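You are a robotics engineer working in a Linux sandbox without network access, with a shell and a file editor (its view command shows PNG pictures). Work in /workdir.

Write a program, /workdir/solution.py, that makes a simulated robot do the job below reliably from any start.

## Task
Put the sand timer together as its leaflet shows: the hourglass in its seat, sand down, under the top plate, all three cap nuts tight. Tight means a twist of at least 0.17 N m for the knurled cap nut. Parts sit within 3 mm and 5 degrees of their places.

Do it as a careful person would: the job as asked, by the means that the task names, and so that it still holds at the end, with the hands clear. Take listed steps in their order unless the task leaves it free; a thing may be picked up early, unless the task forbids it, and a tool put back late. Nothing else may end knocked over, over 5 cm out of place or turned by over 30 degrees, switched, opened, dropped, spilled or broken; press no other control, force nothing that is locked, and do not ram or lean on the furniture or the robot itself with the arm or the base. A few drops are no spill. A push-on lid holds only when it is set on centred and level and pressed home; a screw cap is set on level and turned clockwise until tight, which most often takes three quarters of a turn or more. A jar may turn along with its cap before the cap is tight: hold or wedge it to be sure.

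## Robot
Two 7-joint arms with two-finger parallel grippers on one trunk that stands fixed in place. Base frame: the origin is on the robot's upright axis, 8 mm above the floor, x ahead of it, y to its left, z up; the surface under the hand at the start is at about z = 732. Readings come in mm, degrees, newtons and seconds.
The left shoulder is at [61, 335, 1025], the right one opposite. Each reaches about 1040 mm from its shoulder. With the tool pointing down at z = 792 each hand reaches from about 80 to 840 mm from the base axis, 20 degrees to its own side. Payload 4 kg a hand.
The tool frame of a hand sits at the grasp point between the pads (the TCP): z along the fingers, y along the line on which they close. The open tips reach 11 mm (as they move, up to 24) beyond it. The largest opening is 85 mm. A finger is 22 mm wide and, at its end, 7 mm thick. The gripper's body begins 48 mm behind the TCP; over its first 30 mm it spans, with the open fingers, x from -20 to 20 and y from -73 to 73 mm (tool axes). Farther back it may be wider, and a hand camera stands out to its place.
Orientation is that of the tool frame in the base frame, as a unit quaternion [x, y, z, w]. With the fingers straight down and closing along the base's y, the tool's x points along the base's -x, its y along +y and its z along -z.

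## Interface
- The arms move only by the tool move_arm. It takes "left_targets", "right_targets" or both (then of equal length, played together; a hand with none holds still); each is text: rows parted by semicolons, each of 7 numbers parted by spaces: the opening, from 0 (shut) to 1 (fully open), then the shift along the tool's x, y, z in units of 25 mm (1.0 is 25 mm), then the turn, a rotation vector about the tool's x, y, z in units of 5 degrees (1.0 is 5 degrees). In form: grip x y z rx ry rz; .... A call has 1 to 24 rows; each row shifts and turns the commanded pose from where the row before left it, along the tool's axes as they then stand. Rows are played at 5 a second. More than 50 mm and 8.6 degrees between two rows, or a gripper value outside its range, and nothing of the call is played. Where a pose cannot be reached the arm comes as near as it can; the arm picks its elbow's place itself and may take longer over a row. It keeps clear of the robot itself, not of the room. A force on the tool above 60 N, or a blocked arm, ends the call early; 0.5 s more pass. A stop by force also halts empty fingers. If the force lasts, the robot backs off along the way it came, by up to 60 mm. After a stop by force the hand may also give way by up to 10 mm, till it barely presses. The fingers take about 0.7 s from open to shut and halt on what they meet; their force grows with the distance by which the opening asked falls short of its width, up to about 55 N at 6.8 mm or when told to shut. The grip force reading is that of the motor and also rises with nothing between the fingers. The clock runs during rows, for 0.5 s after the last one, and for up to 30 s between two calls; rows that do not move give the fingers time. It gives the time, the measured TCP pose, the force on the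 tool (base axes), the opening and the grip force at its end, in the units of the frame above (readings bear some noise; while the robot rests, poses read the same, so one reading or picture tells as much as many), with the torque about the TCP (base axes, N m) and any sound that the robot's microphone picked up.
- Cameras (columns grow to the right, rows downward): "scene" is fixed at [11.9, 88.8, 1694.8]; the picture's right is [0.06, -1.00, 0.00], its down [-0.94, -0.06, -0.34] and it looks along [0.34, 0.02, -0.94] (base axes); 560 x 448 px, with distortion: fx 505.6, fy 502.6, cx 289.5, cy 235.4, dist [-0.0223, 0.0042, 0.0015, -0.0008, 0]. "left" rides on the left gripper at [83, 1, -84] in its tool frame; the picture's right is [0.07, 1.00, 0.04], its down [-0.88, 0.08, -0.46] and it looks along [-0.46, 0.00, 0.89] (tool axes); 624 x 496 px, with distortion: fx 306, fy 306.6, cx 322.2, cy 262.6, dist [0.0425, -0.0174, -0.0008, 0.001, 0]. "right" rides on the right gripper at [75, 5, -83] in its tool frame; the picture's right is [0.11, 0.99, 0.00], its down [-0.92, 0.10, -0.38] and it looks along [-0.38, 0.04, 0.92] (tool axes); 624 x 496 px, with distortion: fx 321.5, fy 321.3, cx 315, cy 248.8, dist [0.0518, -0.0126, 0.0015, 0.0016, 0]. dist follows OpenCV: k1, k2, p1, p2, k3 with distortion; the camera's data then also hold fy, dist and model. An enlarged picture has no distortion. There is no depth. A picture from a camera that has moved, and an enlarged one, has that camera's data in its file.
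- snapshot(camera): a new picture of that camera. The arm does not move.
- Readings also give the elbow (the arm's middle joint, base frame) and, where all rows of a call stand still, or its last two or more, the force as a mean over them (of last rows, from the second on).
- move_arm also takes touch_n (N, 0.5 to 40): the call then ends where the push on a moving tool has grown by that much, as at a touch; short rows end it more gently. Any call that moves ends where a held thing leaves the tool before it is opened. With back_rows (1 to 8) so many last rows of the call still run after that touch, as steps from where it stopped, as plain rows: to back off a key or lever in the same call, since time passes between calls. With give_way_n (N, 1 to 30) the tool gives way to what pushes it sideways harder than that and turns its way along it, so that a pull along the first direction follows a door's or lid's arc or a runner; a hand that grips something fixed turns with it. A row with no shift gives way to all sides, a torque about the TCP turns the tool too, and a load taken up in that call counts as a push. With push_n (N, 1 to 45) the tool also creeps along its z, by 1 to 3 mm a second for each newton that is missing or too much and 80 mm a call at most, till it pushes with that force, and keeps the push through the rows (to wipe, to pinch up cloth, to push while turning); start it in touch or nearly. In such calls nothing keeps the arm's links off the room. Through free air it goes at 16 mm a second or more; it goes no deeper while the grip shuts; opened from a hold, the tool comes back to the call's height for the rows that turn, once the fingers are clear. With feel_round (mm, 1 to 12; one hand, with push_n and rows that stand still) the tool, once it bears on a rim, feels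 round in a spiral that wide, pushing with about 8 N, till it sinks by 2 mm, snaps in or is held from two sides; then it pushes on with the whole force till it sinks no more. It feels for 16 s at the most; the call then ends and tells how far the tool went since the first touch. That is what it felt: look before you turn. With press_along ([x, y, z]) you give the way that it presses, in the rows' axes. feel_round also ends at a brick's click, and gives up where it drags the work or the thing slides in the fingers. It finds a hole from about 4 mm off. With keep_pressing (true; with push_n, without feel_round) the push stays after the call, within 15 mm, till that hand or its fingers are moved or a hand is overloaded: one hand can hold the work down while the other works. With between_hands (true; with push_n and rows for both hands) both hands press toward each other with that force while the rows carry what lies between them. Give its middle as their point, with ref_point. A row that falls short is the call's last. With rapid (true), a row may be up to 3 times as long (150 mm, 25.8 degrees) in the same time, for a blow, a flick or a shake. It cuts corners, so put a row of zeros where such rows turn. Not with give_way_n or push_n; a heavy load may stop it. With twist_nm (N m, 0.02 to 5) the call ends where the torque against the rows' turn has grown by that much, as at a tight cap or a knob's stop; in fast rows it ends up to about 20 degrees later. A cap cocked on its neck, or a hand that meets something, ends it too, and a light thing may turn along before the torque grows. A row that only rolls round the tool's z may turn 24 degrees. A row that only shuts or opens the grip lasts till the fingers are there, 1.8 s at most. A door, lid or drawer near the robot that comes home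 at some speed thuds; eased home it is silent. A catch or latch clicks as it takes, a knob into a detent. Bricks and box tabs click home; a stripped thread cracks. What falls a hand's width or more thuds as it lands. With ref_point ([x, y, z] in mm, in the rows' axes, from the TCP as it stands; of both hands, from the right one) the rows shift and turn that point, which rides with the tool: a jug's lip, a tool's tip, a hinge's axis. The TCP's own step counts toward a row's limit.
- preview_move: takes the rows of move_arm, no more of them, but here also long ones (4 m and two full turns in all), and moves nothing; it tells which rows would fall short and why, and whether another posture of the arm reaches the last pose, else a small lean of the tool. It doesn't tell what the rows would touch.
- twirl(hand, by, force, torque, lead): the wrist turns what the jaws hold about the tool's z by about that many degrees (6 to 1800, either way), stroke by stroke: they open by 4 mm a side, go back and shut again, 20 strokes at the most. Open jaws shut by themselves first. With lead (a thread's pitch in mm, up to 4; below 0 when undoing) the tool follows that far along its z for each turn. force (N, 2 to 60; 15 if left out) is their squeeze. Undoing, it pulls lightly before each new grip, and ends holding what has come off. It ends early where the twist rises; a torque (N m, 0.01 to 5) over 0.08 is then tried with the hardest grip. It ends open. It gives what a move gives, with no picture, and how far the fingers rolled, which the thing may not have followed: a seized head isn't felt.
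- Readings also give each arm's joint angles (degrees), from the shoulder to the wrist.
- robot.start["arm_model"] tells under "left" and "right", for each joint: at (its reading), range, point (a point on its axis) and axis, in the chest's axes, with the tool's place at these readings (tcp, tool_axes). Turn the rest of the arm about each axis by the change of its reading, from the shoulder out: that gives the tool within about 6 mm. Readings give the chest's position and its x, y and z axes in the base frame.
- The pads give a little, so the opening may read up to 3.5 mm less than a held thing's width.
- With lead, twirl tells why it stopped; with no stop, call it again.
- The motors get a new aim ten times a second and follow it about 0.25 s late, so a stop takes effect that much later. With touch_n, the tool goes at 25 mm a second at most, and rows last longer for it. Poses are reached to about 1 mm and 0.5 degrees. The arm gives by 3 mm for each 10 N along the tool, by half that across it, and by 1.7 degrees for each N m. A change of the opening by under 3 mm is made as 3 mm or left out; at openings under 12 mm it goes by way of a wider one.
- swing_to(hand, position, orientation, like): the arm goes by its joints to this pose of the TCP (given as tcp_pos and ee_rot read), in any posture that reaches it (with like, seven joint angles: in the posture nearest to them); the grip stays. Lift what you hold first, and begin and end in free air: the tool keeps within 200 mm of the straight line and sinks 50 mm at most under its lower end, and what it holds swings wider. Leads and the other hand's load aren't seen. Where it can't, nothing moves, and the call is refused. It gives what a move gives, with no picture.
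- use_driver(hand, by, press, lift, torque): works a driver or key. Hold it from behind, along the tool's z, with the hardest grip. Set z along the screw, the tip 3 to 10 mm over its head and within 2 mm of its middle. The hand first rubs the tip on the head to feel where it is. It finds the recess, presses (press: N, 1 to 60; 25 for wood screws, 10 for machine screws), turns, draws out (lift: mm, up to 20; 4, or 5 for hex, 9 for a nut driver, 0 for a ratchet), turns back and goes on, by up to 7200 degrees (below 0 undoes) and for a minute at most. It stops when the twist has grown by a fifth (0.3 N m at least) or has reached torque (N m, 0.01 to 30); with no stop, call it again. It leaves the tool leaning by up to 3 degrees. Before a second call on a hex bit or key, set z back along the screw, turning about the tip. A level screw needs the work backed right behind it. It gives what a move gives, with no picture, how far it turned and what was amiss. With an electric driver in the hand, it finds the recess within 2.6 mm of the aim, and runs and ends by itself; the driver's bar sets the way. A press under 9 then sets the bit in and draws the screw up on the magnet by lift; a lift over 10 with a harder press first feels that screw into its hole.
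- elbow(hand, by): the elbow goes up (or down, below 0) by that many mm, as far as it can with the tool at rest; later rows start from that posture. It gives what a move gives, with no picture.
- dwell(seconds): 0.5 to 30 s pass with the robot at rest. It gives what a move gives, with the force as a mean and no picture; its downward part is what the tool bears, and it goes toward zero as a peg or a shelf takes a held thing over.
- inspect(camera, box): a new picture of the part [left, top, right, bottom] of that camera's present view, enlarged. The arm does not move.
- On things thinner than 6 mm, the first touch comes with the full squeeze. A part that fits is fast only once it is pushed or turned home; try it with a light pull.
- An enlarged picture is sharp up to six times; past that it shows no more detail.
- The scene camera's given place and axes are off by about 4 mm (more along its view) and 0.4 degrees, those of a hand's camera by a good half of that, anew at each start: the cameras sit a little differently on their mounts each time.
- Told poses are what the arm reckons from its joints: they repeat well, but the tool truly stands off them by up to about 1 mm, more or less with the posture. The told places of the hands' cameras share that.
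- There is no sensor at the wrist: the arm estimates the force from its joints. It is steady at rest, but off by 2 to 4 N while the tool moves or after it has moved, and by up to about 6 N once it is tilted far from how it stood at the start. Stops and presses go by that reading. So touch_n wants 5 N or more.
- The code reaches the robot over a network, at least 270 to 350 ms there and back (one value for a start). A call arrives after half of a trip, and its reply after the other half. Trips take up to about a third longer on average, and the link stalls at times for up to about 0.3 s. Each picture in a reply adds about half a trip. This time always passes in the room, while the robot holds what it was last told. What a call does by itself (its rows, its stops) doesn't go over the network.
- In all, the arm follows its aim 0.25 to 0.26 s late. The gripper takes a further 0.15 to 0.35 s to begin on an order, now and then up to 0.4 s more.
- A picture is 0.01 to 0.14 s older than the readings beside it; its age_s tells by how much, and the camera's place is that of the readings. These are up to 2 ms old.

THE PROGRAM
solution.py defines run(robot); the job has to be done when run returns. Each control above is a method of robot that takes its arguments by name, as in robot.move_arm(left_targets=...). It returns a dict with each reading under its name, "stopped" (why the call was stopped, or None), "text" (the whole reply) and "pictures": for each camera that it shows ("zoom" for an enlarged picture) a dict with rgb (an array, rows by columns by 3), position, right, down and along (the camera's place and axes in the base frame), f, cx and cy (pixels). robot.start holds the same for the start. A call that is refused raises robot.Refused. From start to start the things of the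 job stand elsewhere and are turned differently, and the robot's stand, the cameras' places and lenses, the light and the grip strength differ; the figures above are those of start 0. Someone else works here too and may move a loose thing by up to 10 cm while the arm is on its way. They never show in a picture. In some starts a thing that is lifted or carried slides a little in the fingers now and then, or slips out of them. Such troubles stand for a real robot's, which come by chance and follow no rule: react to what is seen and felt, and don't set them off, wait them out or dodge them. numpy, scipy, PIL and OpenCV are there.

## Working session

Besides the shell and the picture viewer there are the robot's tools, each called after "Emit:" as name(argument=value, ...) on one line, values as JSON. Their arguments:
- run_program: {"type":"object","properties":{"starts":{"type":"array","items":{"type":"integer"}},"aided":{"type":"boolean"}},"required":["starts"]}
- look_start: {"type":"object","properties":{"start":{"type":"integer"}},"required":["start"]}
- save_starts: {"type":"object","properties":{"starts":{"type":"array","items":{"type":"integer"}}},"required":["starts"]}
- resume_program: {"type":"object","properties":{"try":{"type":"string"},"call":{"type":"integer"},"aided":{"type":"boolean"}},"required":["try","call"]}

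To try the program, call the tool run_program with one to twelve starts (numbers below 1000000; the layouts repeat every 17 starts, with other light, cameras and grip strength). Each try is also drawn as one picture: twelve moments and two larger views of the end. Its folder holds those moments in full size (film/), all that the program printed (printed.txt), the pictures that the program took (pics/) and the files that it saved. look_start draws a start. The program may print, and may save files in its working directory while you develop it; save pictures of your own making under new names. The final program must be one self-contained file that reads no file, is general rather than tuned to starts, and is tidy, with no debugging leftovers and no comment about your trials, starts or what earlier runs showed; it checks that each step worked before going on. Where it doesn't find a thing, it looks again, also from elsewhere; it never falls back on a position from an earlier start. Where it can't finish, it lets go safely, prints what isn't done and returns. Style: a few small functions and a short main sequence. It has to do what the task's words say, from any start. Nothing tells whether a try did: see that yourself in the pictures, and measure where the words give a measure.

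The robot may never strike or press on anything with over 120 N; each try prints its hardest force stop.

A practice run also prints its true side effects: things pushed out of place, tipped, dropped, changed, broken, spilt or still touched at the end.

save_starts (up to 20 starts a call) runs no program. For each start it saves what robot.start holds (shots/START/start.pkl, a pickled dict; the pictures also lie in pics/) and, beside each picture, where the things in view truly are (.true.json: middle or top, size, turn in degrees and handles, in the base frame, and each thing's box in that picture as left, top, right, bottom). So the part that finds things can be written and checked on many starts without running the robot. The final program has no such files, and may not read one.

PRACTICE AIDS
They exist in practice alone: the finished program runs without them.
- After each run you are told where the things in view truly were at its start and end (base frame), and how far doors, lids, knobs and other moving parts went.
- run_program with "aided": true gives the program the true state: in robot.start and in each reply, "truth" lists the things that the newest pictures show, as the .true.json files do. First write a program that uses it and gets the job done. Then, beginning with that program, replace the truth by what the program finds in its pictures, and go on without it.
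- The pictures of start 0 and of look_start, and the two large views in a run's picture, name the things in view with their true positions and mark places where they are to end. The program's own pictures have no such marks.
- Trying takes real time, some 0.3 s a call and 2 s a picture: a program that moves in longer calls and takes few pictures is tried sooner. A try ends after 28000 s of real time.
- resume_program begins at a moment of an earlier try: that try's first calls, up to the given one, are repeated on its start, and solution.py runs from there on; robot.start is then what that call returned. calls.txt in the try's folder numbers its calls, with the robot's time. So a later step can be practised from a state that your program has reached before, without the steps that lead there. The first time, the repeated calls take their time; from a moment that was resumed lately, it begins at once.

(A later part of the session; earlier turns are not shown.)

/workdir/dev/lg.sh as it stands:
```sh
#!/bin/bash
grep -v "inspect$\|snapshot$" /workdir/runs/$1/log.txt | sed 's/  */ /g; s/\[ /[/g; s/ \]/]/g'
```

Emit:
run_program(starts=[36,37,38,39,40,41,42,43,44,45,46,50])

```text
start 36: the program ran to its end; ended at 1310 s after 413 calls; force stops 0; side effects: none; picture: runs/020_start36/film.png
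truly, at the start (base frame, mm): sand timer frame middle [527.0, -165.0, 807.0], turned 115.0 degrees; hourglass middle [607.0, -18.0, 793.0], turned -67.0 degrees; three-armed top plate middle [514.0, 129.0, 736.0], turned -84.0 degrees; knurled cap nut middle [357.0, -28.0, 738.0], turned 38.0 degrees; knurled cap nut middle [429.0, -11.0, 738.0], turned 24.0 degrees; knurled cap nut middle [417.0, -89.0, 738.0], turned -139.0 degrees; yellow video plug middle [471.0, -392.0, 736.0], turned -109.0 degrees; yellow video plug middle [441.0, -424.0, 736.0], turned -82.0 degrees; demo reel box middle [405.0, 274.0, 738.0], turned -51.0 degrees; yellow video lead middle [341.0, -396.0, 733.0]; white sound plug middle [432.0, -504.0, 735.0], turned -112.0 degrees; business card box middle [610.0, 321.0, 738.0], turned -59.0 degrees; leaflet middle [778.0, -117.0, 863.0], turned -101.0 degrees; white sound lead middle [360.0, -564.0, 733.0]; white sound plug middle [517.0, -613.0, 735.0], turned -100.0 degrees
truly, at the end (base frame, mm): sand timer frame middle [517.0, -162.0, 807.0], turned 114.0 degrees; hourglass middle [517.0, -161.0, 805.0], turned -27.0 degrees; three-armed top plate middle [523.0, -166.0, 870.0], turned -127.0 degrees; knurled cap nut middle [548.0, -185.0, 884.0], turned -145.0 degrees; knurled cap nut middle [482.0, -177.0, 884.0], turned 168.0 degrees; knurled cap nut middle [521.0, -124.0, 884.0], turned -5.0 degrees; red mailer right wall top middle [371.0, 538.0, 732.0], turned to 0.0 degrees (shut 90.0, open 0.0); white sound plug middle [432.0, -504.0, 735.0], turned -112.0 degrees; red mailer right inner wall middle [345.0, 514.0, 732.0], turned to 0.0 degrees (shut 90.0, open 0.0); red mailer right outer wall middle [397.0, 562.0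, 732.0], turned to -0.0 degrees (shut 90.0, open 0.0); white sound lead middle [360.0, -564.0, 733.0]; red mailer right back ear middle [465.0, 503.0, 732.0], turned to 0.0 degrees (shut 90.0, open 0.0); yellow video plug middle [441.0, -424.0, 736.0], turned -82.0 degrees; red mailer right front ear middle [342.0, 634.0, 732.0], turned to -0.0 degrees (shut 90.0, open 0.0); yellow video lead middle [341.0, -396.0, 733.0]; yellow video plug middle [471.0, -392.0, 736.0], turned -109.0 degrees
truly, parts that move: red mailer right lid wing turns from 90 (shut) to 0 (open) degrees: 0 at the start, 0 to 0 on the way, 0 at the end; red mailer right back ear turns from 90 (shut) to 0 (open) degrees: 0 at the start, 0 to 0 on the way, 0 at the end; red mailer right inner wall turns from 90 (shut) to 0 (open) degrees: 0 at the start, 0 to 0 on the way, 0 at the end; red mailer tuck flap turns from 90 (shut) to 0 (open) degrees: -0 at the start, -0 to -0 on the way, -0 at the end; red mailer right wall top turns from 90 (shut) to 0 (open) degrees: 0 at the start, 0 to 0 on the way, 0 at the end; red mailer right outer wall turns from 90 (shut) to 0 (open) degrees: -0 at the start, -0 to -0 on the way, -0 at the end; red mailer right front ear turns from 90 (shut) to 0 (open) degrees: -0 at the start, -0 to -0 on the way, -0 at the end; red mailer back wall turns from 90 (shut) to 0 (open) degrees: -0 at the start, -0 to -0 on the way, -0 at the end
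Trouble: the hourglass is not where it was expected.
The sand timer is assembled.

start 37: the program ran to its end; ended at 1151 s after 334 calls; force stops 0; side effects: none; picture: runs/020_start37/film.png
truly, at the start (base frame, mm): sand timer frame middle [474.0, -15.0, 819.0], turned 21.0 degrees; hourglass middle [448.0, -194.0, 805.0], turned 98.0 degrees; three-armed top plate middle [491.0, 138.0, 746.0], turned 75.0 degrees; knurled cap nut middle [330.0, 22.0, 748.0], turned 158.0 degrees; knurled cap nut middle [362.0, -51.0, 748.0], turned -88.0 degrees; knurled cap nut middle [345.0, -150.0, 748.0], turned -140.0 degrees; yellow video plug middle [435.0, -321.0, 746.0], turned -79.0 degrees; yellow video plug middle [486.0, -391.0, 746.0], turned -70.0 degrees; business card box middle [493.0, 408.0, 748.0], turned 17.0 degrees; yellow video lead middle [349.0, -393.0, 744.0]; white sound plug middle [474.0, -451.0, 745.0], turned -102.0 degrees; leaflet middle [734.0, -47.0, 872.0], turned -92.0 degrees; demo reel box middle [335.0, 404.0, 747.0], turned 26.0 degrees; white sound lead middle [367.0, -496.0, 742.0]; red mailer right inner wall middle [506.0, 527.0, 741.0], turned to 0.0 degrees (shut 90.0, open 0.0); white sound plug middle [496.0, -577.0, 745.0], turned -112.0 degrees
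truly, at the end (base frame, mm): sand timer frame middle [472.0, -17.0, 819.0], turned 21.0 degrees; hourglass middle [471.0, -17.0, 817.0], turned 88.0 degrees; three-armed top plate middle [468.0, -10.0, 885.0], turned 22.0 degrees; knurled cap nut middle [457.0, 20.0, 899.0], turned -38.0 degrees; knurled cap nut middle [447.0, -48.0, 899.0], turned 0.0 degrees; knurled cap nut middle [511.0, -23.0, 899.0], turned 93.0 degrees; white sound lead middle [367.0, -496.0, 742.0]; white sound plug middle [474.0, -451.0, 745.0], turned -102.0 degrees; demo reel box middle [335.0, 404.0, 747.0], turned 26.0 degrees; white sound plug middle [496.0, -577.0, 745.0], turned -112.0 degrees; yellow video lead middle [349.0, -393.0, 744.0]; business card box middle [493.0, 408.0, 748.0], turned 17.0 degrees; yellow video plug middle [486.0, -391.0, 746.0], turned -70.0 degrees; red mailer front wall middle [343.0, 678.0, 741.0], turned to 0.0 degrees (shut 90.0, open 0.0); yellow video plug middle [435.0, -321.0, 746.0], turned -79.0 degrees; red mailer middle [427.0, 714.0, 741.0], turned -67.0 degrees
truly, parts that move: red mailer right inner wall turns from 90 (shut) to 0 (open) degrees: 0 at the start, 0 to 0 on the way, 0 at the end; red mailer right front ear turns from 90 (shut) to 0 (open) degrees: -0 at the start, -0 to -0 on the way, -0 at the end; red mailer right wall top turns from 90 (shut) to 0 (open) degrees: 0 at the start, 0 to 0 on the way, 0 at the end; red mailer right outer wall turns from 90 (shut) to 0 (open) degrees: -0 at the start, -0 to -0 on the way, -0 at the end; red mailer front wall turns from 90 (shut) to 0 (open) degrees: 0 at the start, 0 to 0 on the way, 0 at the end; red mailer back wall turns from 90 (shut) to 0 (open) degrees: -0 at the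 start, -0 to -0 on the way, -0 at the end; red mailer right back ear turns from 90 (shut) to 0 (open) degrees: 0 at the start, 0 to 0 on the way, 0 at the end
The sand timer is assembled.

start 38: the program ran to its end; ended at 825 s after 434 calls; force stops 0; side effects: none; picture: runs/020_start38/film.png
truly, at the start (base frame, mm): sand timer frame middle [476.0, -211.0, 824.0], turned 153.0 degrees; hourglass middle [369.0, -284.0, 809.0], turned -80.0 degrees; three-armed top plate middle [521.0, 99.0, 745.0], turned -140.0 degrees; knurled cap nut middle [444.0, -87.0, 747.0], turned 44.0 degrees; knurled cap nut middle [559.0, -56.0, 747.0], turned -23.0 degrees; knurled cap nut middle [493.0, -33.0, 747.0], turned -49.0 degrees; demo reel box middle [379.0, 251.0, 746.0], turned -38.0 degrees; business card box middle [510.0, 289.0, 746.0], turned 54.0 degrees; yellow video plug middle [537.0, -407.0, 744.0], turned -84.0 degrees; yellow video lead middle [423.0, -455.0, 741.0]; yellow video plug middle [545.0, -478.0, 744.0], turned -84.0 degrees; leaflet middle [740.0, -61.0, 871.0], turned -84.0 degrees; white sound plug middle [531.0, -539.0, 743.0], turned -34.0 degrees; red mailer right inner wall middle [368.0, 417.0, 740.0], turned to 0.0 degrees (shut 90.0, open 0.0)
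truly, at the end (base frame, mm): sand timer frame middle [476.0, -211.0, 824.0], turned 153.0 degrees; hourglass middle [481.0, -210.0, 826.0], turned -138.0 degrees; three-armed top plate middle [521.0, 99.0, 745.0], turned -140.0 degrees; knurled cap nut middle [444.0, -87.0, 747.0], turned 44.0 degrees; knurled cap nut middle [559.0, -56.0, 747.0], turned -23.0 degrees; knurled cap nut middle [493.0, -33.0, 747.0], turned -49.0 degrees; red mailer right outer wall middle [350.0, 485.0, 740.0], turned to -0.0 degrees (shut 90.0, open 0.0); red mailer right back ear middle [435.0, 517.0, 740.0], turned to 0.0 degrees (shut 90.0, open 0.0); yellow video lead middle [423.0, -455.0, 741.0]; red mailer right wall top middle [359.0, 451.0, 740.0], turned to 0.0 degrees (shut 90.0, open 0.0); red mailer right inner wall middle [368.0, 417.0, 740.0], turned to 0.0 degrees (shut 90.0, open 0.0); red mailer middle [317.0, 614.0, 740.0], turned -75.0 degrees; red mailer back wall middle [405.0, 637.0, 740.0], turned to -0.0 degrees (shut 90.0, open 0.0); red mailer right front ear middle [261.0, 471.0, 740.0], turned to -0.0 degrees (shut 90.0, open 0.0); white sound lead middle [441.0, -647.0, 741.0]; white sound plug middle [531.0, -539.0, 743.0], turned -34.0 degrees
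truly, parts that move: red mailer right inner wall turns from 90 (shut) to 0 (open) degrees: 0 at the start, 0 to 0 on the way, 0 at the end; red mailer right wall top turns from 90 (shut) to 0 (open) degrees: 0 at the start, 0 to 0 on the way, 0 at the end; red mailer right outer wall turns from 90 (shut) to 0 (open) degrees: -0 at the start, -0 to -0 on the way, -0 at the end; red mailer right front ear turns from 90 (shut) to 0 (open) degrees: -0 at the start, -0 to -0 on the way, -0 at the end; red mailer right lid wing turns from 90 (shut) to 0 (open) degrees: 0 at the start, 0 to 0 on the way, 0 at the end; red mailer right back ear turns from 90 (shut) to 0 (open) degrees: 0 at the start, 0 to 0 on the way, 0 at the end; red mailer back wall turns from 90 (shut) to 0 (open) degrees: -0 at the start, -0 to -0 on the way, -0 at the end; red mailer front wall turns from 90 (shut) to 0 (open) degrees: 0 at the start, 0 to 0 on the way, 0 at the end
Trouble: the right arm did not arrive: stopped in row 18 (right hand): the held thing left the tool; the commanded pose is now the measured one.
Trouble: the hourglass was not found.
Trouble: the hourglass was not found.
Trouble: the hourglass was not found.
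Trouble: the hourglass was not found.
Trouble: the hourglass was not found.
Trouble: the hourglass was not found.
Trouble: the hourglass was not found.
Not done: seat the hourglass, put the top plate on, fit and tighten nut 1, fit and tighten nut 2, fit and tighten nut 3.

start 39: the program ran to its end; ended at 1258 s after 425 calls; force stops 0; side effects: none; picture: runs/020_start39/film.png
truly, at the start (base frame, mm): sand timer frame middle [442.0, -185.0, 826.0], turned 82.0 degrees; hourglass middle [541.0, -360.0, 812.0], turned 41.0 degrees; three-armed top plate middle [449.0, -30.0, 754.0], turned -29.0 degrees; knurled cap nut middle [291.0, -196.0, 756.0], turned -106.0 degrees; knurled cap nut middle [334.0, -176.0, 756.0], turned 86.0 degrees; knurled cap nut middle [415.0, -323.0, 756.0], turned 12.0 degrees; business card box middle [458.0, 142.0, 778.0], turned -52.0 degrees; yellow video plug middle [419.0, -497.0, 754.0], turned -131.0 degrees; yellow video plug middle [468.0, -595.0, 754.0], turned -117.0 degrees; demo reel box middle [399.0, 245.0, 756.0], turned 55.0 degrees; yellow video lead middle [339.0, -505.0, 751.0]; white sound plug middle [414.0, -690.0, 753.0], turned -110.0 degrees; white sound plug middle [394.0, -723.0, 753.0], turned -101.0 degrees; leaflet middle [690.0, -178.0, 881.0], turned -94.0 degrees; white sound lead middle [288.0, -678.0, 751.0]; red mailer right inner wall middle [434.0, 331.0, 750.0], turned to 0.0 degrees (shut 90.0, open 0.0)
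truly, at the end (base frame, mm): sand timer frame middle [441.0, -187.0, 826.0], turned 82.0 degrees; hourglass middle [441.0, -187.0, 824.0], turned 83.0 degrees; three-armed top plate middle [446.0, -180.0, 890.0], turned -38.0 degrees; knurled cap nut middle [456.0, -223.0, 905.0], turned -166.0 degrees; knurled cap nut middle [465.0, -156.0, 905.0], turned 45.0 degrees; knurled cap nut middle [403.0, -181.0, 905.0], turned 124.0 degrees; yellow video plug middle [419.0, -497.0, 754.0], turned -131.0 degrees; yellow video lead middle [339.0, -505.0, 751.0]; red mailer front wall middle [349.0, 537.0, 750.0], turned to 0.0 degrees (shut 90.0, open 0.0); red mailer middle [440.0, 534.0, 750.0], turned -92.0 degrees; yellow video plug middle [468.0, -595.0, 754.0], turned -117.0 degrees; red mailer right front ear middle [346.0, 413.0, 750.0], turned to -0.0 degrees (shut 90.0, open 0.0); red mailer right outer wall middle [436.0, 401.0, 750.0], turned to -0.0 degrees (shut 90.0, open 0.0); red mailer left front ear middle [353.0, 660.0, 750.0], turned to -0.0 degrees (shut 90.0, open 0.0); red mailer back wall middle [531.0, 532.0, 750.0], turned to -0.0 degrees (shut 90.0, open 0.0); red mailer right wall top middle [435.0, 366.0, 750.0], turned to 0.0 degrees (shut 90.0, open 0.0)
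truly, parts that move: red mailer right inner wall turns from 90 (shut) to 0 (open) degrees: 0 at the start, 0 to 0 on the way, 0 at the end; red mailer right wall top turns from 90 (shut) to 0 (open) degrees: 0 at the start, 0 to 0 on the way, 0 at the end; red mailer right front ear turns from 90 (shut) to 0 (open) degrees: -0 at the start, -0 to -0 on the way, -0 at the end; red mailer right outer wall turns from 90 (shut) to 0 (open) degrees: -0 at the start, -0 to -0 on the way, -0 at the end; red mailer right lid wing turns from 90 (shut) to 0 (open) degrees: 0 at the start, 0 to 0 on the way, 0 at the end; red mailer right back ear turns from 90 (shut) to 0 (open) degrees: 0 at the start, 0 to 0 on the way, 0 at the end; red mailer front wall turns from 90 (shut) to 0 (open) degrees: 0 at the start, 0 to 0 on the way, 0 at the end; red mailer left front ear turns from 90 (shut) to 0 (open) degrees: -0 at the start, -0 to -0 on the way, -0 at the end
Trouble: the cap nut is not where it was expected.
The sand timer is assembled.

start 40: the program ran to its end; ended at 1858 s after 628 calls; force stops 0; side effects: none; picture: runs/020_start40/film.png
truly, at the start (base frame, mm): 
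truly, at the end (base frame, mm): sand timer frame middle [594.0, -176.0, 833.0], turned 93.0 degrees; hourglass middle [594.0, -176.0, 831.0], turned 144.0 degrees; three-armed top plate middle [597.0, -169.0, 904.0], turned -27.0 degrees; knurled cap nut middle [617.0, -212.0, 920.0], turned 84.0 degrees; knurled cap nut middle [551.0, -178.0, 920.0], turned 11.0 degrees; knurled cap nut middle [613.0, -138.0, 920.0], turned 30.0 degrees; red mailer right inner wall middle [405.0, 529.0, 749.0], turned to 0.0 degrees (shut 90.0, open 0.0); red mailer right wall top middle [433.0, 551.0, 749.0], turned to 0.0 degrees (shut 90.0, open 0.0); white sound lead middle [473.0, -542.0, 750.0]; red mailer right outer wall middle [460.0, 573.0, 749.0], turned to -0.0 degrees (shut 90.0, open 0.0); red mailer right front ear middle [412.0, 649.0, 749.0], turned to -0.0 degrees (shut 90.0, open 0.0); demo reel box middle [423.0, 369.0, 755.0], turned 6.0 degrees; red mailer right back ear middle [523.0, 508.0, 749.0], turned to 0.0 degrees (shut 90.0, open 0.0); white sound plug middle [557.0, -496.0, 753.0], turned -105.0 degrees; yellow video lead middle [456.0, -335.0, 750.0]; red mailer right lid wing middle [588.0, 443.0, 749.0], turned to 0.0 degrees (shut 90.0, open 0.0)
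truly, parts that move: red mailer right inner wall turns from 90 (shut) to 0 (open) degrees: 0 at the start, 0 to 0 on the way, 0 at the end; red mailer right wall top turns from 90 (shut) to 0 (open) degrees: 0 at the start, 0 to 0 on the way, 0 at the end; red mailer right outer wall turns from 90 (shut) to 0 (open) degrees: -0 at the start, -0 to -0 on the way, -0 at the end; red mailer right back ear turns from 90 (shut) to 0 (open) degrees: 0 at the start, 0 to 0 on the way, 0 at the end; red mailer right lid wing turns from 90 (shut) to 0 (open) degrees: 0 at the start, 0 to 0 on the way, 0 at the end; red mailer right front ear turns from 90 (shut) to 0 (open) degrees: -0 at the start, -0 to -0 on the way, -0 at the end; red mailer front wall turns from 90 (shut) to 0 (open) degrees: 0 at the start, 0 to 0 on the way, 0 at the end; red mailer back wall turns from 90 (shut) to 0 (open) degrees: -0 at the start, -0 to -0 on the way, -0 at the end
Trouble: the right arm did not arrive: stopped in row 5 (right hand): the held thing left the tool; the commanded pose is now the measured one.
Trouble: the right arm did not arrive: stopped in row 4 (right hand): the held thing left the tool; the commanded pose is now the measured one.
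Trouble: the right arm did not arrive: stopped in row 6 (right hand): the held thing left the tool; the commanded pose is now the measured one.
Trouble: the right arm did not arrive: stopped in row 6 (right hand): the held thing left the tool; the commanded pose is now the measured one.
Trouble: the left arm did not arrive: stopped in row 24 (left hand): the held thing left the tool; the commanded pose is now the measured one.
The sand timer is assembled.

start 41: the program ran to its end; ended at 1154 s after 361 calls; force stops 0; side effects: none; picture: runs/020_start41/film.png
truly, at the start (base frame, mm): sand timer frame middle [515.0, -144.0, 829.0], turned 101.0 degrees; hourglass middle [315.0, -240.0, 813.0], turned 178.0 degrees; three-armed top plate middle [399.0, 62.0, 749.0], turned -156.0 degrees; knurled cap nut middle [330.0, -183.0, 751.0], turned -176.0 degrees; knurled cap nut middle [360.0, 168.0, 751.0], turned 45.0 degrees; knurled cap nut middle [428.0, -238.0, 751.0], turned 23.0 degrees; yellow video plug middle [497.0, -363.0, 748.0], turned -62.0 degrees; demo reel box middle [392.0, 283.0, 750.0], turned -36.0 degrees; business card box middle [544.0, 290.0, 750.0], turned 58.0 degrees; yellow video lead middle [383.0, -448.0, 745.0]; yellow video plug middle [499.0, -497.0, 748.0], turned -78.0 degrees; red mailer right lid wing middle [475.0, 453.0, 743.0], turned to 0.0 degrees (shut 90.0, open 0.0); leaflet middle [761.0, 33.0, 875.0], turned -99.0 degrees; white sound plug middle [500.0, -581.0, 747.0], turned -115.0 degrees
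truly, at the end (base frame, mm): sand timer frame middle [512.0, -147.0, 829.0], turned 101.0 degrees; hourglass middle [512.0, -147.0, 827.0], turned -171.0 degrees; three-armed top plate middle [518.0, -154.0, 901.0], turned -139.0 degrees; knurled cap nut middle [540.0, -180.0, 917.0], turned -25.0 degrees; knurled cap nut middle [526.0, -106.0, 917.0], turned 87.0 degrees; knurled cap nut middle [469.0, -155.0, 917.0], turned 68.0 degrees; red mailer right back ear middle [393.0, 494.0, 743.0], turned to 0.0 degrees (shut 90.0, open 0.0); yellow video lead middle [383.0, -448.0, 745.0]; red mailer right outer wall middle [313.0, 535.0, 743.0], turned to -0.0 degrees (shut 90.0, open 0.0); white sound lead middle [417.0, -598.0, 745.0]; red mailer right wall top middle [293.0, 505.0, 743.0], turned to 0.0 degrees (shut 90.0, open 0.0); red mailer back wall middle [461.0, 597.0, 743.0], turned to -0.0 degrees (shut 90.0, open 0.0); yellow video plug middle [499.0, -497.0, 748.0], turned -78.0 degrees; red mailer right inner wall middle [275.0, 476.0, 743.0], turned to 0.0 degrees (shut 90.0, open 0.0); red mailer right lid wing middle [475.0, 453.0, 743.0], turned to 0.0 degrees (shut 90.0, open 0.0); white sound plug middle [500.0, -581.0, 747.0], turned -115.0 degrees
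truly, parts that move: red mailer right lid wing turns from 90 (shut) to 0 (open) degrees: 0 at the start, 0 to 0 on the way, 0 at the end; red mailer right back ear turns from 90 (shut) to 0 (open) degrees: 0 at the start, 0 to 0 on the way, 0 at the end; red mailer right inner wall turns from 90 (shut) to 0 (open) degrees: 0 at the start, 0 to 0 on the way, 0 at the end; red mailer tuck flap turns from 90 (shut) to 0 (open) degrees: -0 at the start, -0 to -0 on the way, -0 at the end; red mailer right outer wall turns from 90 (shut) to 0 (open) degrees: -0 at the start, -0 to -0 on the way, -0 at the end; red mailer right wall top turns from 90 (shut) to 0 (open) degrees: 0 at the start, 0 to 0 on the way, 0 at the end; red mailer back wall turns from 90 (shut) to 0 (open) degrees: -0 at the start, -0 to -0 on the way, -0 at the end; red mailer right front ear turns from 90 (shut) to 0 (open) degrees: -0 at the start, -0 to -0 on the way, -0 at the end
The sand timer is assembled.

start 42: the program ran to its end; ended at 1555 s after 536 calls; force stops 0; side effects: none; picture: runs/020_start42/film.png
truly, at the start (base frame, mm): sand timer frame middle [471.0, -160.0, 827.0], turned -7.0 degrees; hourglass middle [319.0, 13.0, 812.0], turned 9.0 degrees; three-armed top plate middle [410.0, 197.0, 752.0], turned 117.0 degrees; knurled cap nut middle [489.0, 32.0, 754.0], turned 64.0 degrees; knurled cap nut middle [389.0, -11.0, 754.0], turned 121.0 degrees; knurled cap nut middle [432.0, 22.0, 754.0], turned -85.0 degrees; yellow video lead middle [404.0, -260.0, 748.0]; yellow video plug middle [519.0, -332.0, 751.0], turned -104.0 degrees; yellow video plug middle [451.0, -348.0, 751.0], turned -133.0 degrees; leaflet middle [704.0, 18.0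, 878.0], turned -88.0 degrees; white sound plug middle [462.0, -471.0, 751.0], turned -60.0 degrees; business card box middle [493.0, 397.0, 753.0], turned 35.0 degrees; white sound plug middle [431.0, -517.0, 751.0], turned -90.0 degrees; demo reel box middle [338.0, 420.0, 753.0], turned 17.0 degrees; white sound lead middle [337.0, -519.0, 750.0]; red mailer right front ear middle [452.0, 513.0, 747.0], turned to -0.0 degrees (shut 90.0, open 0.0)
truly, at the end (base frame, mm): sand timer frame middle [470.0, -156.0, 827.0], turned -11.0 degrees; hourglass middle [470.0, -156.0, 825.0], turned -26.0 degrees; three-armed top plate middle [462.0, -159.0, 894.0], turned 109.0 degrees; knurled cap nut middle [478.0, -116.0, 909.0], turned 25.0 degrees; knurled cap nut middle [432.0, -169.0, 909.0], turned 50.0 degrees; knurled cap nut middle [501.0, -182.0, 909.0], turned -137.0 degrees; white sound lead middle [337.0, -519.0, 750.0]; white sound plug middle [431.0, -517.0, 751.0], turned -90.0 degrees; red mailer front wall middle [348.0, 580.0, 747.0], turned to 0.0 degrees (shut 90.0, open 0.0); red mailer right front ear middle [452.0, 513.0, 747.0], turned to -0.0 degrees (shut 90.0, open 0.0); white sound plug middle [462.0, -471.0, 751.0], turned -60.0 degrees; demo reel box middle [338.0, 420.0, 753.0], turned 17.0 degrees; red mailer right outer wall middle [509.0, 583.0, 747.0], turned to -0.0 degrees (shut 90.0, open 0.0); business card box middle [493.0, 397.0, 753.0], turned 35.0 degrees; red mailer right wall top middle [539.0, 563.0, 747.0], turned to 0.0 degrees (shut 90.0, open 0.0); yellow video plug middle [451.0, -348.0, 751.0], turned -133.0 degrees
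truly, parts that move: red mailer right front ear turns from 90 (shut) to 0 (open) degrees: -0 at the start, -0 to -0 on the way, -0 at the end; red mailer front wall turns from 90 (shut) to 0 (open) degrees: 0 at the start, 0 to 0 on the way, 0 at the end; red mailer right inner wall turns from 90 (shut) to 0 (open) degrees: 0 at the start, 0 to 0 on the way, 0 at the end; red mailer right wall top turns from 90 (shut) to 0 (open) degrees: 0 at the start, 0 to 0 on the way, 0 at the end; red mailer right outer wall turns from 90 (shut) to 0 (open) degrees: -0 at the start, -0 to -0 on the way, -0 at the end
Trouble: the top plate is not where it was expected.
Trouble: the right arm did not arrive: stopped in row 24 (right hand): the held thing left the tool; the commanded pose is now the measured one.
Trouble: the right arm did not arrive: stopped in row 9 (right hand): the held thing left the tool; the commanded pose is now the measured one.
Trouble: the right arm did not arrive: stopped in row 16 (right hand): the held thing left the tool; the commanded pose is now the measured one.
Trouble: the right arm did not arrive: stopped in row 6 (right hand): the held thing left the tool; the commanded pose is now the measured one.
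The sand timer is assembled.

start 43: the program ran to its end; ended at 873 s after 451 calls; force stops 0; side effects: none; picture: runs/020_start43/film.png
truly, at the start (base frame, mm): sand timer frame middle [530.0, -42.0, 826.0], turned 66.0 degrees; hourglass middle [392.0, -64.0, 811.0], turned -117.0 degrees; three-armed top plate middle [487.0, 122.0, 750.0], turned -42.0 degrees; knurled cap nut middle [308.0, 70.0, 752.0], turned 132.0 degrees; knurled cap nut middle [330.0, -211.0, 752.0], turned -93.0 degrees; knurled cap nut middle [397.0, -172.0, 752.0], turned 167.0 degrees; business card box middle [466.0, 295.0, 752.0], turned -16.0 degrees; demo reel box middle [352.0, 207.0, 751.0], turned 5.0 degrees; red mailer right inner wall middle [524.0, 408.0, 745.0], turned to 0.0 degrees (shut 90.0, open 0.0); yellow video plug middle [474.0, -410.0, 750.0], turned -111.0 degrees; leaflet middle [728.0, -69.0, 877.0], turned -83.0 degrees; red mailer right wall top middle [504.0, 436.0, 745.0], turned to 0.0 degrees (shut 90.0, open 0.0); red mailer right front ear middle [405.0, 421.0, 745.0], turned to -0.0 degrees (shut 90.0, open 0.0); red mailer right outer wall middle [483.0, 465.0, 745.0], turned to -0.0 degrees (shut 90.0, open 0.0); yellow video lead middle [373.0, -464.0, 747.0]; red mailer right back ear middle [551.0, 525.0, 745.0], turned to 0.0 degrees (shut 90.0, open 0.0)
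truly, at the end (base frame, mm): sand timer frame middle [530.0, -41.0, 826.0], turned 66.0 degrees; hourglass middle [529.0, -41.0, 824.0], turned -81.0 degrees; three-armed top plate middle [487.0, 122.0, 750.0], turned -42.0 degrees; knurled cap nut middle [308.0, 70.0, 752.0], turned 132.0 degrees; knurled cap nut middle [330.0, -211.0, 752.0], turned -93.0 degrees; knurled cap nut middle [397.0, -172.0, 752.0], turned 167.0 degrees; red mailer front wall middle [332.0, 521.0, 745.0], turned to 0.0 degrees (shut 90.0, open 0.0); yellow video lead middle [373.0, -464.0, 747.0]; red mailer middle [406.0, 573.0, 745.0], turned -54.0 degrees; white sound lead middle [377.0, -606.0, 746.0]; red mailer right front ear middle [405.0, 421.0, 745.0], turned to -0.0 degrees (shut 90.0, open 0.0); yellow video plug middle [496.0, -562.0, 750.0], turned -121.0 degrees; white sound plug middle [447.0, -627.0, 750.0], turned -149.0 degrees; red mailer right outer wall middle [483.0, 465.0, 745.0], turned to -0.0 degrees (shut 90.0, open 0.0); yellow video plug middle [474.0, -410.0, 750.0], turned -111.0 degrees; red mailer back wall middle [480.0, 626.0, 745.0], turned to -0.0 degrees (shut 90.0, open 0.0)
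truly, parts that move: red mailer right inner wall turns from 90 (shut) to 0 (open) degrees: 0 at the start, 0 to 0 on the way, 0 at the end; red mailer right wall top turns from 90 (shut) to 0 (open) degrees: 0 at the start, 0 to 0 on the way, 0 at the end; red mailer right front ear turns from 90 (shut) to 0 (open) degrees: -0 at the start, -0 to -0 on the way, -0 at the end; red mailer right outer wall turns from 90 (shut) to 0 (open) degrees: -0 at the start, -0 to -0 on the way, -0 at the end; red mailer right back ear turns from 90 (shut) to 0 (open) degrees: 0 at the start, 0 to 0 on the way, 0 at the end; red mailer front wall turns from 90 (shut) to 0 (open) degrees: 0 at the start, 0 to 0 on the way, 0 at the end; red mailer left outer wall turns from 90 (shut) to 0 (open) degrees: -0 at the start, -0 to -0 on the way, -0 at the end; red mailer left back ear turns from 90 (shut) to 0 (open) degrees: 0 at the start, 0 to 0 on the way, 0 at the end
Trouble: the top plate is not where it was expected.
Trouble: the cap nut was not found.
Trouble: the cap nut was not found.
Trouble: the top plate is not where it was expected.
Trouble: the cap nut was not found.
Trouble: the top plate is not where it was expected.
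Trouble: the cap nut was not found.
Trouble: the cap nut was not found.
Not done: put the top plate on, fit and tighten nut 1, fit and tighten nut 2, fit and tighten nut 3.

start 44: the program ran to its end; ended at 1053 s after 341 calls; force stops 0; side effects: none; picture: runs/020_start44/film.png
truly, at the start (base frame, mm): sand timer frame middle [510.0, 90.0, 820.0], turned -90.0 degrees; hourglass middle [441.0, -32.0, 805.0], turned 76.0 degrees; three-armed top plate middle [337.0, -121.0, 747.0], turned 91.0 degrees; knurled cap nut middle [458.0, 282.0, 749.0], turned 7.0 degrees; knurled cap nut middle [372.0, 135.0, 749.0], turned -32.0 degrees; knurled cap nut middle [541.0, -79.0, 749.0], turned -95.0 degrees; leaflet middle [733.0, -35.0, 873.0], turned -95.0 degrees; business card box middle [533.0, 380.0, 748.0], turned -63.0 degrees; demo reel box middle [401.0, 405.0, 748.0], turned -153.0 degrees; yellow video plug middle [438.0, -366.0, 746.0], turned -100.0 degrees; red mailer right lid wing middle [497.0, 515.0, 742.0], turned to 0.0 degrees (shut 90.0, open 0.0); yellow video plug middle [490.0, -417.0, 746.0], turned -89.0 degrees; red mailer tuck flap middle [638.0, 525.0, 742.0], turned to -0.0 degrees (shut 90.0, open 0.0); yellow video lead middle [349.0, -402.0, 743.0]; red mailer right back ear middle [429.0, 577.0, 742.0], turned to 0.0 degrees (shut 90.0, open 0.0); red mailer lid middle [582.0, 590.0, 742.0], turned to -0.0 degrees (shut 90.0, open 0.0)
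truly, at the end (base frame, mm): sand timer frame middle [508.0, 91.0, 820.0], turned -91.0 degrees; hourglass middle [508.0, 91.0, 818.0], turned 105.0 degrees; three-armed top plate middle [505.0, 99.0, 884.0], turned 29.0 degrees; knurled cap nut middle [489.0, 126.0, 899.0], turned -58.0 degrees; knurled cap nut middle [488.0, 57.0, 899.0], turned -56.0 degrees; knurled cap nut middle [548.0, 90.0, 899.0], turned 169.0 degrees; white sound plug middle [405.0, -572.0, 746.0], turned -108.0 degrees; white sound plug middle [422.0, -468.0, 746.0], turned -70.0 degrees; red mailer right back ear middle [429.0, 577.0, 742.0], turned to 0.0 degrees (shut 90.0, open 0.0); white sound lead middle [296.0, -514.0, 743.0]; demo reel box middle [401.0, 405.0, 748.0], turned -153.0 degrees; red mailer right inner wall middle [310.0, 593.0, 742.0], turned to 0.0 degrees (shut 90.0, open 0.0); red mailer right wall top middle [336.0, 616.0, 742.0], turned to 0.0 degrees (shut 90.0, open 0.0); red mailer right lid wing middle [497.0, 515.0, 742.0], turned to 0.0 degrees (shut 90.0, open 0.0); red mailer right outer wall middle [363.0, 639.0, 742.0], turned to -0.0 degrees (shut 90.0, open 0.0); yellow video lead middle [349.0, -402.0, 743.0]
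truly, parts that move: red mailer right lid wing turns from 90 (shut) to 0 (open) degrees: 0 at the start, 0 to 0 on the way, 0 at the end; red mailer tuck flap turns from 90 (shut) to 0 (open) degrees: -0 at the start, -0 to -0 on the way, -0 at the end; red mailer right back ear turns from 90 (shut) to 0 (open) degrees: 0 at the start, 0 to 0 on the way, 0 at the end; red mailer lid turns from 90 (shut) to 0 (open) degrees: -0 at the start, -0 to -0 on the way, -0 at the end; red mailer right inner wall turns from 90 (shut) to 0 (open) degrees: 0 at the start, 0 to 0 on the way, 0 at the end; red mailer right wall top turns from 90 (shut) to 0 (open) degrees: 0 at the start, 0 to 0 on the way, 0 at the end; red mailer right outer wall turns from 90 (shut) to 0 (open) degrees: -0 at the start, -0 to -0 on the way, -0 at the end; red mailer back wall turns from 90 (shut) to 0 (open) degrees: -0 at the start, -0 to -0 on the way, -0 at the end
The sand timer is assembled.

start 45: the program ran to its end; ended at 1349 s after 638 calls; force stops 0; side effects: none; picture: runs/020_start45/film.png
truly, at the start (base frame, mm): sand timer frame middle [351.0, 83.0, 816.0], turned 9.0 degrees; hourglass middle [377.0, 218.0, 801.0], turned -119.0 degrees; three-armed top plate middle [479.0, 71.0, 740.0], turned -147.0 degrees; knurled cap nut middle [245.0, 238.0, 742.0], turned -33.0 degrees; knurled cap nut middle [464.0, -51.0, 742.0], turned -4.0 degrees; knurled cap nut middle [327.0, -20.0, 742.0], turned -103.0 degrees; yellow video plug middle [486.0, -253.0, 739.0], turned -126.0 degrees; yellow video plug middle [455.0, -277.0, 739.0], turned -61.0 degrees; business card box middle [457.0, 419.0, 742.0], turned 15.0 degrees; leaflet middle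 [678.0, 157.0, 866.0], turned -88.0 degrees; yellow video lead middle [360.0, -248.0, 736.0]; demo reel box middle [288.0, 473.0, 742.0], turned 65.0 degrees; white sound plug middle [439.0, -430.0, 739.0], turned -120.0 degrees; white sound lead middle [351.0, -455.0, 736.0]; red mailer right inner wall middle [444.0, 618.0, 735.0], turned to 0.0 degrees (shut 90.0, open 0.0); white sound plug middle [492.0, -515.0, 739.0], turned -112.0 degrees
truly, at the end (base frame, mm): sand timer frame middle [352.0, 83.0, 816.0], turned 7.0 degrees; hourglass middle [351.0, 83.0, 814.0], turned -132.0 degrees; three-armed top plate middle [359.0, 79.0, 883.0], turned -113.0 degrees; knurled cap nut middle [449.0, -61.0, 742.0], turned -62.0 degrees; knurled cap nut middle [389.0, 67.0, 903.0], turned -72.0 degrees; knurled cap nut middle [319.0, 58.0, 898.0], turned -150.0 degrees; white sound lead middle [351.0, -455.0, 736.0]; demo reel box middle [288.0, 473.0, 742.0], turned 65.0 degrees; white sound plug middle [439.0, -430.0, 739.0], turned -120.0 degrees; white sound plug middle [492.0, -515.0, 739.0], turned -112.0 degrees; business card box middle [457.0, 419.0, 742.0], turned 15.0 degrees; red mailer right front ear middle [324.0, 618.0, 735.0], turned to -0.0 degrees (shut 90.0, open 0.0); red mailer right inner wall middle [444.0, 618.0, 735.0], turned to 0.0 degrees (shut 90.0, open 0.0); red mailer right wall top middle [421.0, 644.0, 735.0], turned to 0.0 degrees (shut 90.0, open 0.0); red mailer right outer wall middle [398.0, 670.0, 735.0], turned to -0.0 degrees (shut 90.0, open 0.0); red mailer right back ear middle [459.0, 736.0, 735.0], turned to 0.0 degrees (shut 90.0, open 0.0)
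truly, parts that move: red mailer right inner wall turns from 90 (shut) to 0 (open) degrees: 0 at the start, 0 to 0 on the way, 0 at the end; red mailer right front ear turns from 90 (shut) to 0 (open) degrees: -0 at the start, -0 to -0 on the way, -0 at the end; red mailer right wall top turns from 90 (shut) to 0 (open) degrees: 0 at the start, 0 to 0 on the way, 0 at the end; red mailer right outer wall turns from 90 (shut) to 0 (open) degrees: -0 at the start, -0 to -0 on the way, -0 at the end; red mailer right back ear turns from 90 (shut) to 0 (open) degrees: 0 at the start, 0 to 0 on the way, 0 at the end; red mailer front wall turns from 90 (shut) to 0 (open) degrees: 0 at the start, 0 to 0 on the way, 0 at the end
Trouble: the top plate is not where it was expected.
Trouble: the cap nut is not where it was expected.
Trouble: there is no clear way to the cap nut.
Trouble: the cap nut is not where it was expected.
Trouble: the left hand felt nothing under it.
Trouble: the cap nut was not found.
Trouble: the cap nut was not found.
Trouble: the cap nut was not found.
Trouble: the cap nut was not found.
Not done: fit and tighten nut 2, fit and tighten nut 3.

start 46: the program ran to its end; ended at 1096 s after 336 calls; force stops 0; side effects: none; picture: runs/020_start46/film.png
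truly, at the start (base frame, mm): sand timer frame middle [510.0, -86.0, 829.0], turned -106.0 degrees; hourglass middle [531.0, 55.0, 814.0], turned -166.0 degrees; three-armed top plate middle [370.0, 170.0, 752.0], turned -52.0 degrees; knurled cap nut middle [333.0, -160.0, 754.0], turned 116.0 degrees; knurled cap nut middle [395.0, 42.0, 754.0], turned -117.0 degrees; knurled cap nut middle [440.0, -169.0, 754.0], turned 66.0 degrees; business card box middle [467.0, 289.0, 753.0], turned -31.0 degrees; red mailer right lid wing middle [451.0, 387.0, 747.0], turned to 0.0 degrees (shut 90.0, open 0.0); demo reel box middle [334.0, 288.0, 753.0], turned -4.0 degrees; red mailer right back ear middle [366.0, 421.0, 747.0], turned to 0.0 degrees (shut 90.0, open 0.0); red mailer tuck flap middle [580.0, 446.0, 747.0], turned to -0.0 degrees (shut 90.0, open 0.0); red mailer lid middle [505.0, 486.0, 747.0], turned to -0.0 degrees (shut 90.0, open 0.0); red mailer right inner wall middle [249.0, 394.0, 747.0], turned to 0.0 degrees (shut 90.0, open 0.0); red mailer right wall top middle [266.0, 424.0, 747.0], turned to 0.0 degrees (shut 90.0, open 0.0); red mailer back wall middle [426.0, 529.0, 747.0], turned to -0.0 degrees (shut 90.0, open 0.0); red mailer right outer wall middle [282.0, 455.0, 747.0], turned to -0.0 degrees (shut 90.0, open 0.0)
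truly, at the end (base frame, mm): sand timer frame middle [507.0, -87.0, 829.0], turned -105.0 degrees; hourglass middle [507.0, -86.0, 827.0], turned 127.0 degrees; three-armed top plate middle [515.0, -89.0, 898.0], turned -105.0 degrees; knurled cap nut middle [477.0, -117.0, 913.0], turned 176.0 degrees; knurled cap nut middle [496.0, -46.0, 913.0], turned -88.0 degrees; knurled cap nut middle [548.0, -98.0, 913.0], turned -89.0 degrees; red mailer back wall middle [426.0, 529.0, 747.0], turned to -0.0 degrees (shut 90.0, open 0.0); red mailer middle [346.0, 572.0, 747.0], turned -118.0 degrees; white sound plug middle [464.0, -521.0, 750.0], turned -46.0 degrees; yellow video lead middle [424.0, -439.0, 748.0]; red mailer right back ear middle [366.0, 421.0, 747.0], turned to 0.0 degrees (shut 90.0, open 0.0); white sound lead middle [404.0, -625.0, 748.0]; red mailer right outer wall middle [282.0, 455.0, 747.0], turned to -0.0 degrees (shut 90.0, open 0.0); red mailer lid middle [505.0, 486.0, 747.0], turned to -0.0 degrees (shut 90.0, open 0.0); yellow video plug middle [526.0, -522.0, 751.0], turned -119.0 degrees; white sound plug middle [527.0, -575.0, 750.0], turned -39.0 degrees
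truly, parts that move: red mailer right lid wing turns from 90 (shut) to 0 (open) degrees: 0 at the start, 0 to 0 on the way, 0 at the end; red mailer right back ear turns from 90 (shut) to 0 (open) degrees: 0 at the start, 0 to 0 on the way, 0 at the end; red mailer tuck flap turns from 90 (shut) to 0 (open) degrees: -0 at the start, -0 to -0 on the way, -0 at the end; red mailer lid turns from 90 (shut) to 0 (open) degrees: -0 at the start, -0 to -0 on the way, -0 at the end; red mailer right inner wall turns from 90 (shut) to 0 (open) degrees: 0 at the start, 0 to 0 on the way, 0 at the end; red mailer right wall top turns from 90 (shut) to 0 (open) degrees: 0 at the start, 0 to 0 on the way, 0 at the end; red mailer back wall turns from 90 (shut) to 0 (open) degrees: -0 at the start, -0 to -0 on the way, -0 at the end; red mailer right outer wall turns from 90 (shut) to 0 (open) degrees: -0 at the start, -0 to -0 on the way, -0 at the end
The sand timer is assembled.

start 50: the program ran to its end; ended at 1210 s after 348 calls; force stops 0; side effects: none; picture: runs/020_start50/film.png
truly, at the start (base frame, mm): sand timer frame middle [375.0, -53.0, 809.0], turned -40.0 degrees; hourglass middle [366.0, -187.0, 795.0], turned 32.0 degrees; three-armed top plate middle [423.0, 138.0, 739.0], turned 96.0 degrees; knurled cap nut middle [511.0, 15.0, 741.0], turned -14.0 degrees; knurled cap nut middle [507.0, -57.0, 741.0], turned -20.0 degrees; knurled cap nut middle [559.0, -137.0, 741.0], turned -64.0 degrees; yellow video plug middle [475.0, -414.0, 738.0], turned -88.0 degrees; yellow video plug middle [407.0, -439.0, 738.0], turned -37.0 degrees; leaflet middle [746.0, 32.0, 865.0], turned -104.0 degrees; demo reel box middle [376.0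, 328.0, 741.0], turned 3.0 degrees; yellow video lead middle [335.0, -431.0, 735.0]; business card box middle [594.0, 312.0, 741.0], turned -38.0 degrees; red mailer right inner wall middle [527.0, 404.0, 734.0], turned to 0.0 degrees (shut 90.0, open 0.0); red mailer right front ear middle [413.0, 440.0, 734.0], turned to -0.0 degrees (shut 90.0, open 0.0); red mailer right wall top middle [513.0, 436.0, 734.0], turned to 0.0 degrees (shut 90.0, open 0.0)
truly, at the end (base frame, mm): sand timer frame middle [372.0, -52.0, 809.0], turned -40.0 degrees; hourglass middle [372.0, -52.0, 807.0], turned 10.0 degrees; three-armed top plate middle [364.0, -51.0, 871.0], turned 80.0 degrees; knurled cap nut middle [334.0, -45.0, 885.0], turned 31.0 degrees; knurled cap nut middle [396.0, -23.0, 885.0], turned -51.0 degrees; knurled cap nut middle [385.0, -88.0, 885.0], turned -125.0 degrees; red mailer front wall middle [362.0, 553.0, 734.0], turned to 0.0 degrees (shut 90.0, open 0.0); white sound lead middle [346.0, -559.0, 735.0]; yellow video plug middle [407.0, -439.0, 738.0], turned -37.0 degrees; white sound plug middle [461.0, -553.0, 738.0], turned -71.0 degrees; red mailer right front ear middle [413.0, 440.0, 734.0], turned to -0.0 degrees (shut 90.0, open 0.0); red mailer middle [445.0, 589.0, 734.0], turned -66.0 degrees; white sound plug middle [461.0, -591.0, 738.0], turned -94.0 degrees; yellow video lead middle [335.0, -431.0, 735.0]; red mailer right outer wall middle [499.0, 468.0, 734.0], turned to -0.0 degrees (shut 90.0, open 0.0); yellow video plug middle [475.0, -414.0, 738.0], turned -88.0 degrees
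truly, parts that move: red mailer right inner wall turns from 90 (shut) to 0 (open) degrees: 0 at the start, 0 to 0 on the way, 0 at the end; red mailer right front ear turns from 90 (shut) to 0 (open) degrees: -0 at the start, -0 to -0 on the way, -0 at the end; red mailer right wall top turns from 90 (shut) to 0 (open) degrees: 0 at the start, 0 to 0 on the way, 0 at the end; red mailer right outer wall turns from 90 (shut) to 0 (open) degrees: -0 at the start, -0 to -0 on the way, -0 at the end; red mailer front wall turns from 90 (shut) to 0 (open) degrees: 0 at the start, 0 to 0 on the way, 0 at the end; red mailer right back ear turns from 90 (shut) to 0 (open) degrees: 0 at the start, 0 to 0 on the way, 0 at the end; red mailer left front ear turns from 90 (shut) to 0 (open) degrees: -0 at the start, -0 to -0 on the way, -0 at the end; red mailer back wall turns from 90 (shut) to 0 (open) degrees: -0 at the start, -0 to -0 on the way, -0 at the end
The sand timer is assembled.
```

```bash
cd /workdir; for s in 36 39 42 43 45; do echo == $s; dev/lg.sh 020_start$s | grep -v ERR | grep -B2 "PRINT Trouble: the .* not where\|PRINT.*clear way\|PRINT.*nothing" | cut -c1-200; done
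```

```text
== 36
 FIT frame 1 q0.98 d [0.34 0.31 0.] [0. 0. 0.] at [523.32 -164.25 730.5] -35.5 s0.966
 FIT hourglass held 1 q0.59 d [-0.19 -0.08 -0.22] [0.17 0.22 0.] at [-0.25 -0.75 136.25] 137.3 s0.966
PRINT Trouble: the hourglass is not where it was expected.
== 39
110 pick>creep r t222 [415.2, -323.6, 815.5] h-0.2 l0.2 F [2.4, -0.4, -1.2] w 38.2 0.0 q7 -8.4 ez 1396.1
 FIT cap nut 1 q0.00 d [0. 0. 0.] [0. 0. 0.] at [415.38 -323.5 748.7] 180.0 s0.980
PRINT Trouble: the cap nut is not where it was expected.
== 42
86 pick>creep r t183 [380.4, 181.6, 811.7] h26.3 l0.2 F [1.1, -0.3, 1.0] w 37.6 0.1 q7 -49.1 ez 1261.0
 FIT top plate 1 q0.03 d [1.35 -1.95 0.] [0. 0. -2.37] at [415.11 201.5 746.] -155.9 s1.023
PRINT Trouble: the top plate is not where it was expected.
== 43
110 pick>creep r t217 [441.7, 123.5, 817.5] h-12.0 l-0.2 F [0.6, -3.9, 0.2] w 37.2 0.0 q7 -76.5 ez 1275.9
 FIT top plate 1 q0.52 d [-1.71 -1.58 0.] [0. 0. -0.04] at [482.28 115.88 751.6] 167.9 s0.979
PRINT Trouble: the top plate is not where it was expected.
--
250 pick>creep r t484 [492.1, 77.1, 817.5] h108.0 l-0.2 F [0.6, -1.6, -1.7] w 36.8 0.2 q7 35.3 ez 1228.0
 FIT top plate 1 q0.48 d [-0.95 1.7 0.] [0. 0. -0.57] at [481.31 116.13 751.6] -72.6 s0.979
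PRINT Trouble: the top plate is not where it was expected.
--
338 pick>creep r t658 [493.2, 77.0, 817.7] h107.8 l-0.1 F [-0.5, -2.2, -1.1] w 36.8 0.1 q7 35.3 ez 1226.9
 FIT top plate 1 q0.46 d [-1.01 1.34 0.] [0. 0. -0.65] at [481.41 116.05 751.6] -72.7 s0.979
PRINT Trouble: the top plate is not where it was expected.
== 45
 FIT frame 1 q0.98 d [-0.11 0.04 0.] [0. 0. 0.06] at [351.67 83.23 733.8] -21.1 s1.031
 FIT top plate held 1 q0.40 d [-1.57 0.72 0.01] [0.03 -0.14 0.58] at [42.98 1.38 26.16] 99.8 s1.031
PRINT Trouble: the top plate is not where it was expected.
--
 FIT frame 1 q0.93 d [0.57 1.42 0.] [0. 0. -0.83] at [352.9 83.16 733.8] -23.0 s1.031
 FIT cap nut 1 q0.00 d [0. 0. 0.] [0. 0. 0.] at [41.23 0. 160.81] 67.0 s1.031
PRINT Trouble: the cap nut is not where it was expected.
--
325 examine>travel l t755 [330.0, 83.7, 978.7] h-43.0 l0.2 F [-2.4, -1.6, 0.5] w 85.1 0.1 q7 -8.9 ez 1432.2
 EXAM cap nut up 1 [372.79 43.18 742.25] axis [0. 0. 1.] 0.77 0.85 0.47 0.75 0.50 0.64 0.83 0.67 0.54 0.83 0.31 0.56 0.88 0.64 bore 0.070
PRINT Trouble: there is no clear way to the cap nut.
--
 FIT frame 1 q0.96 d [-0.17 0.14 0.] [0. 0. -0.05] at [352.72 83.09 733.8] -23.1 s1.031
 FIT cap nut held 1 q0.07 d [-0.58 0.06 0.] [0. 0. 0.] at [-1.17 0.22 39.5] 67.1 s1.031
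PRINT Trouble: the cap nut is not where it was expected.
--
416 withdraw>make_safe>set_down>creep l t942 [490.3, -22.8, 793.4] h-38.8 l0.2 F [0.2, 0.3, 1.4] w 21.3 86.8 q7 -18.2 ez 1289.8
417 withdraw>make_safe>set_down>feel l t947 [490.1, -23.4, 757.5] h-38.9 l0.2 F [0.0, -0.3, 5.6] w 21.3 86.3 q7 -18.9 ez 1272.1
PRINT Trouble: the left hand felt nothing under it.
```

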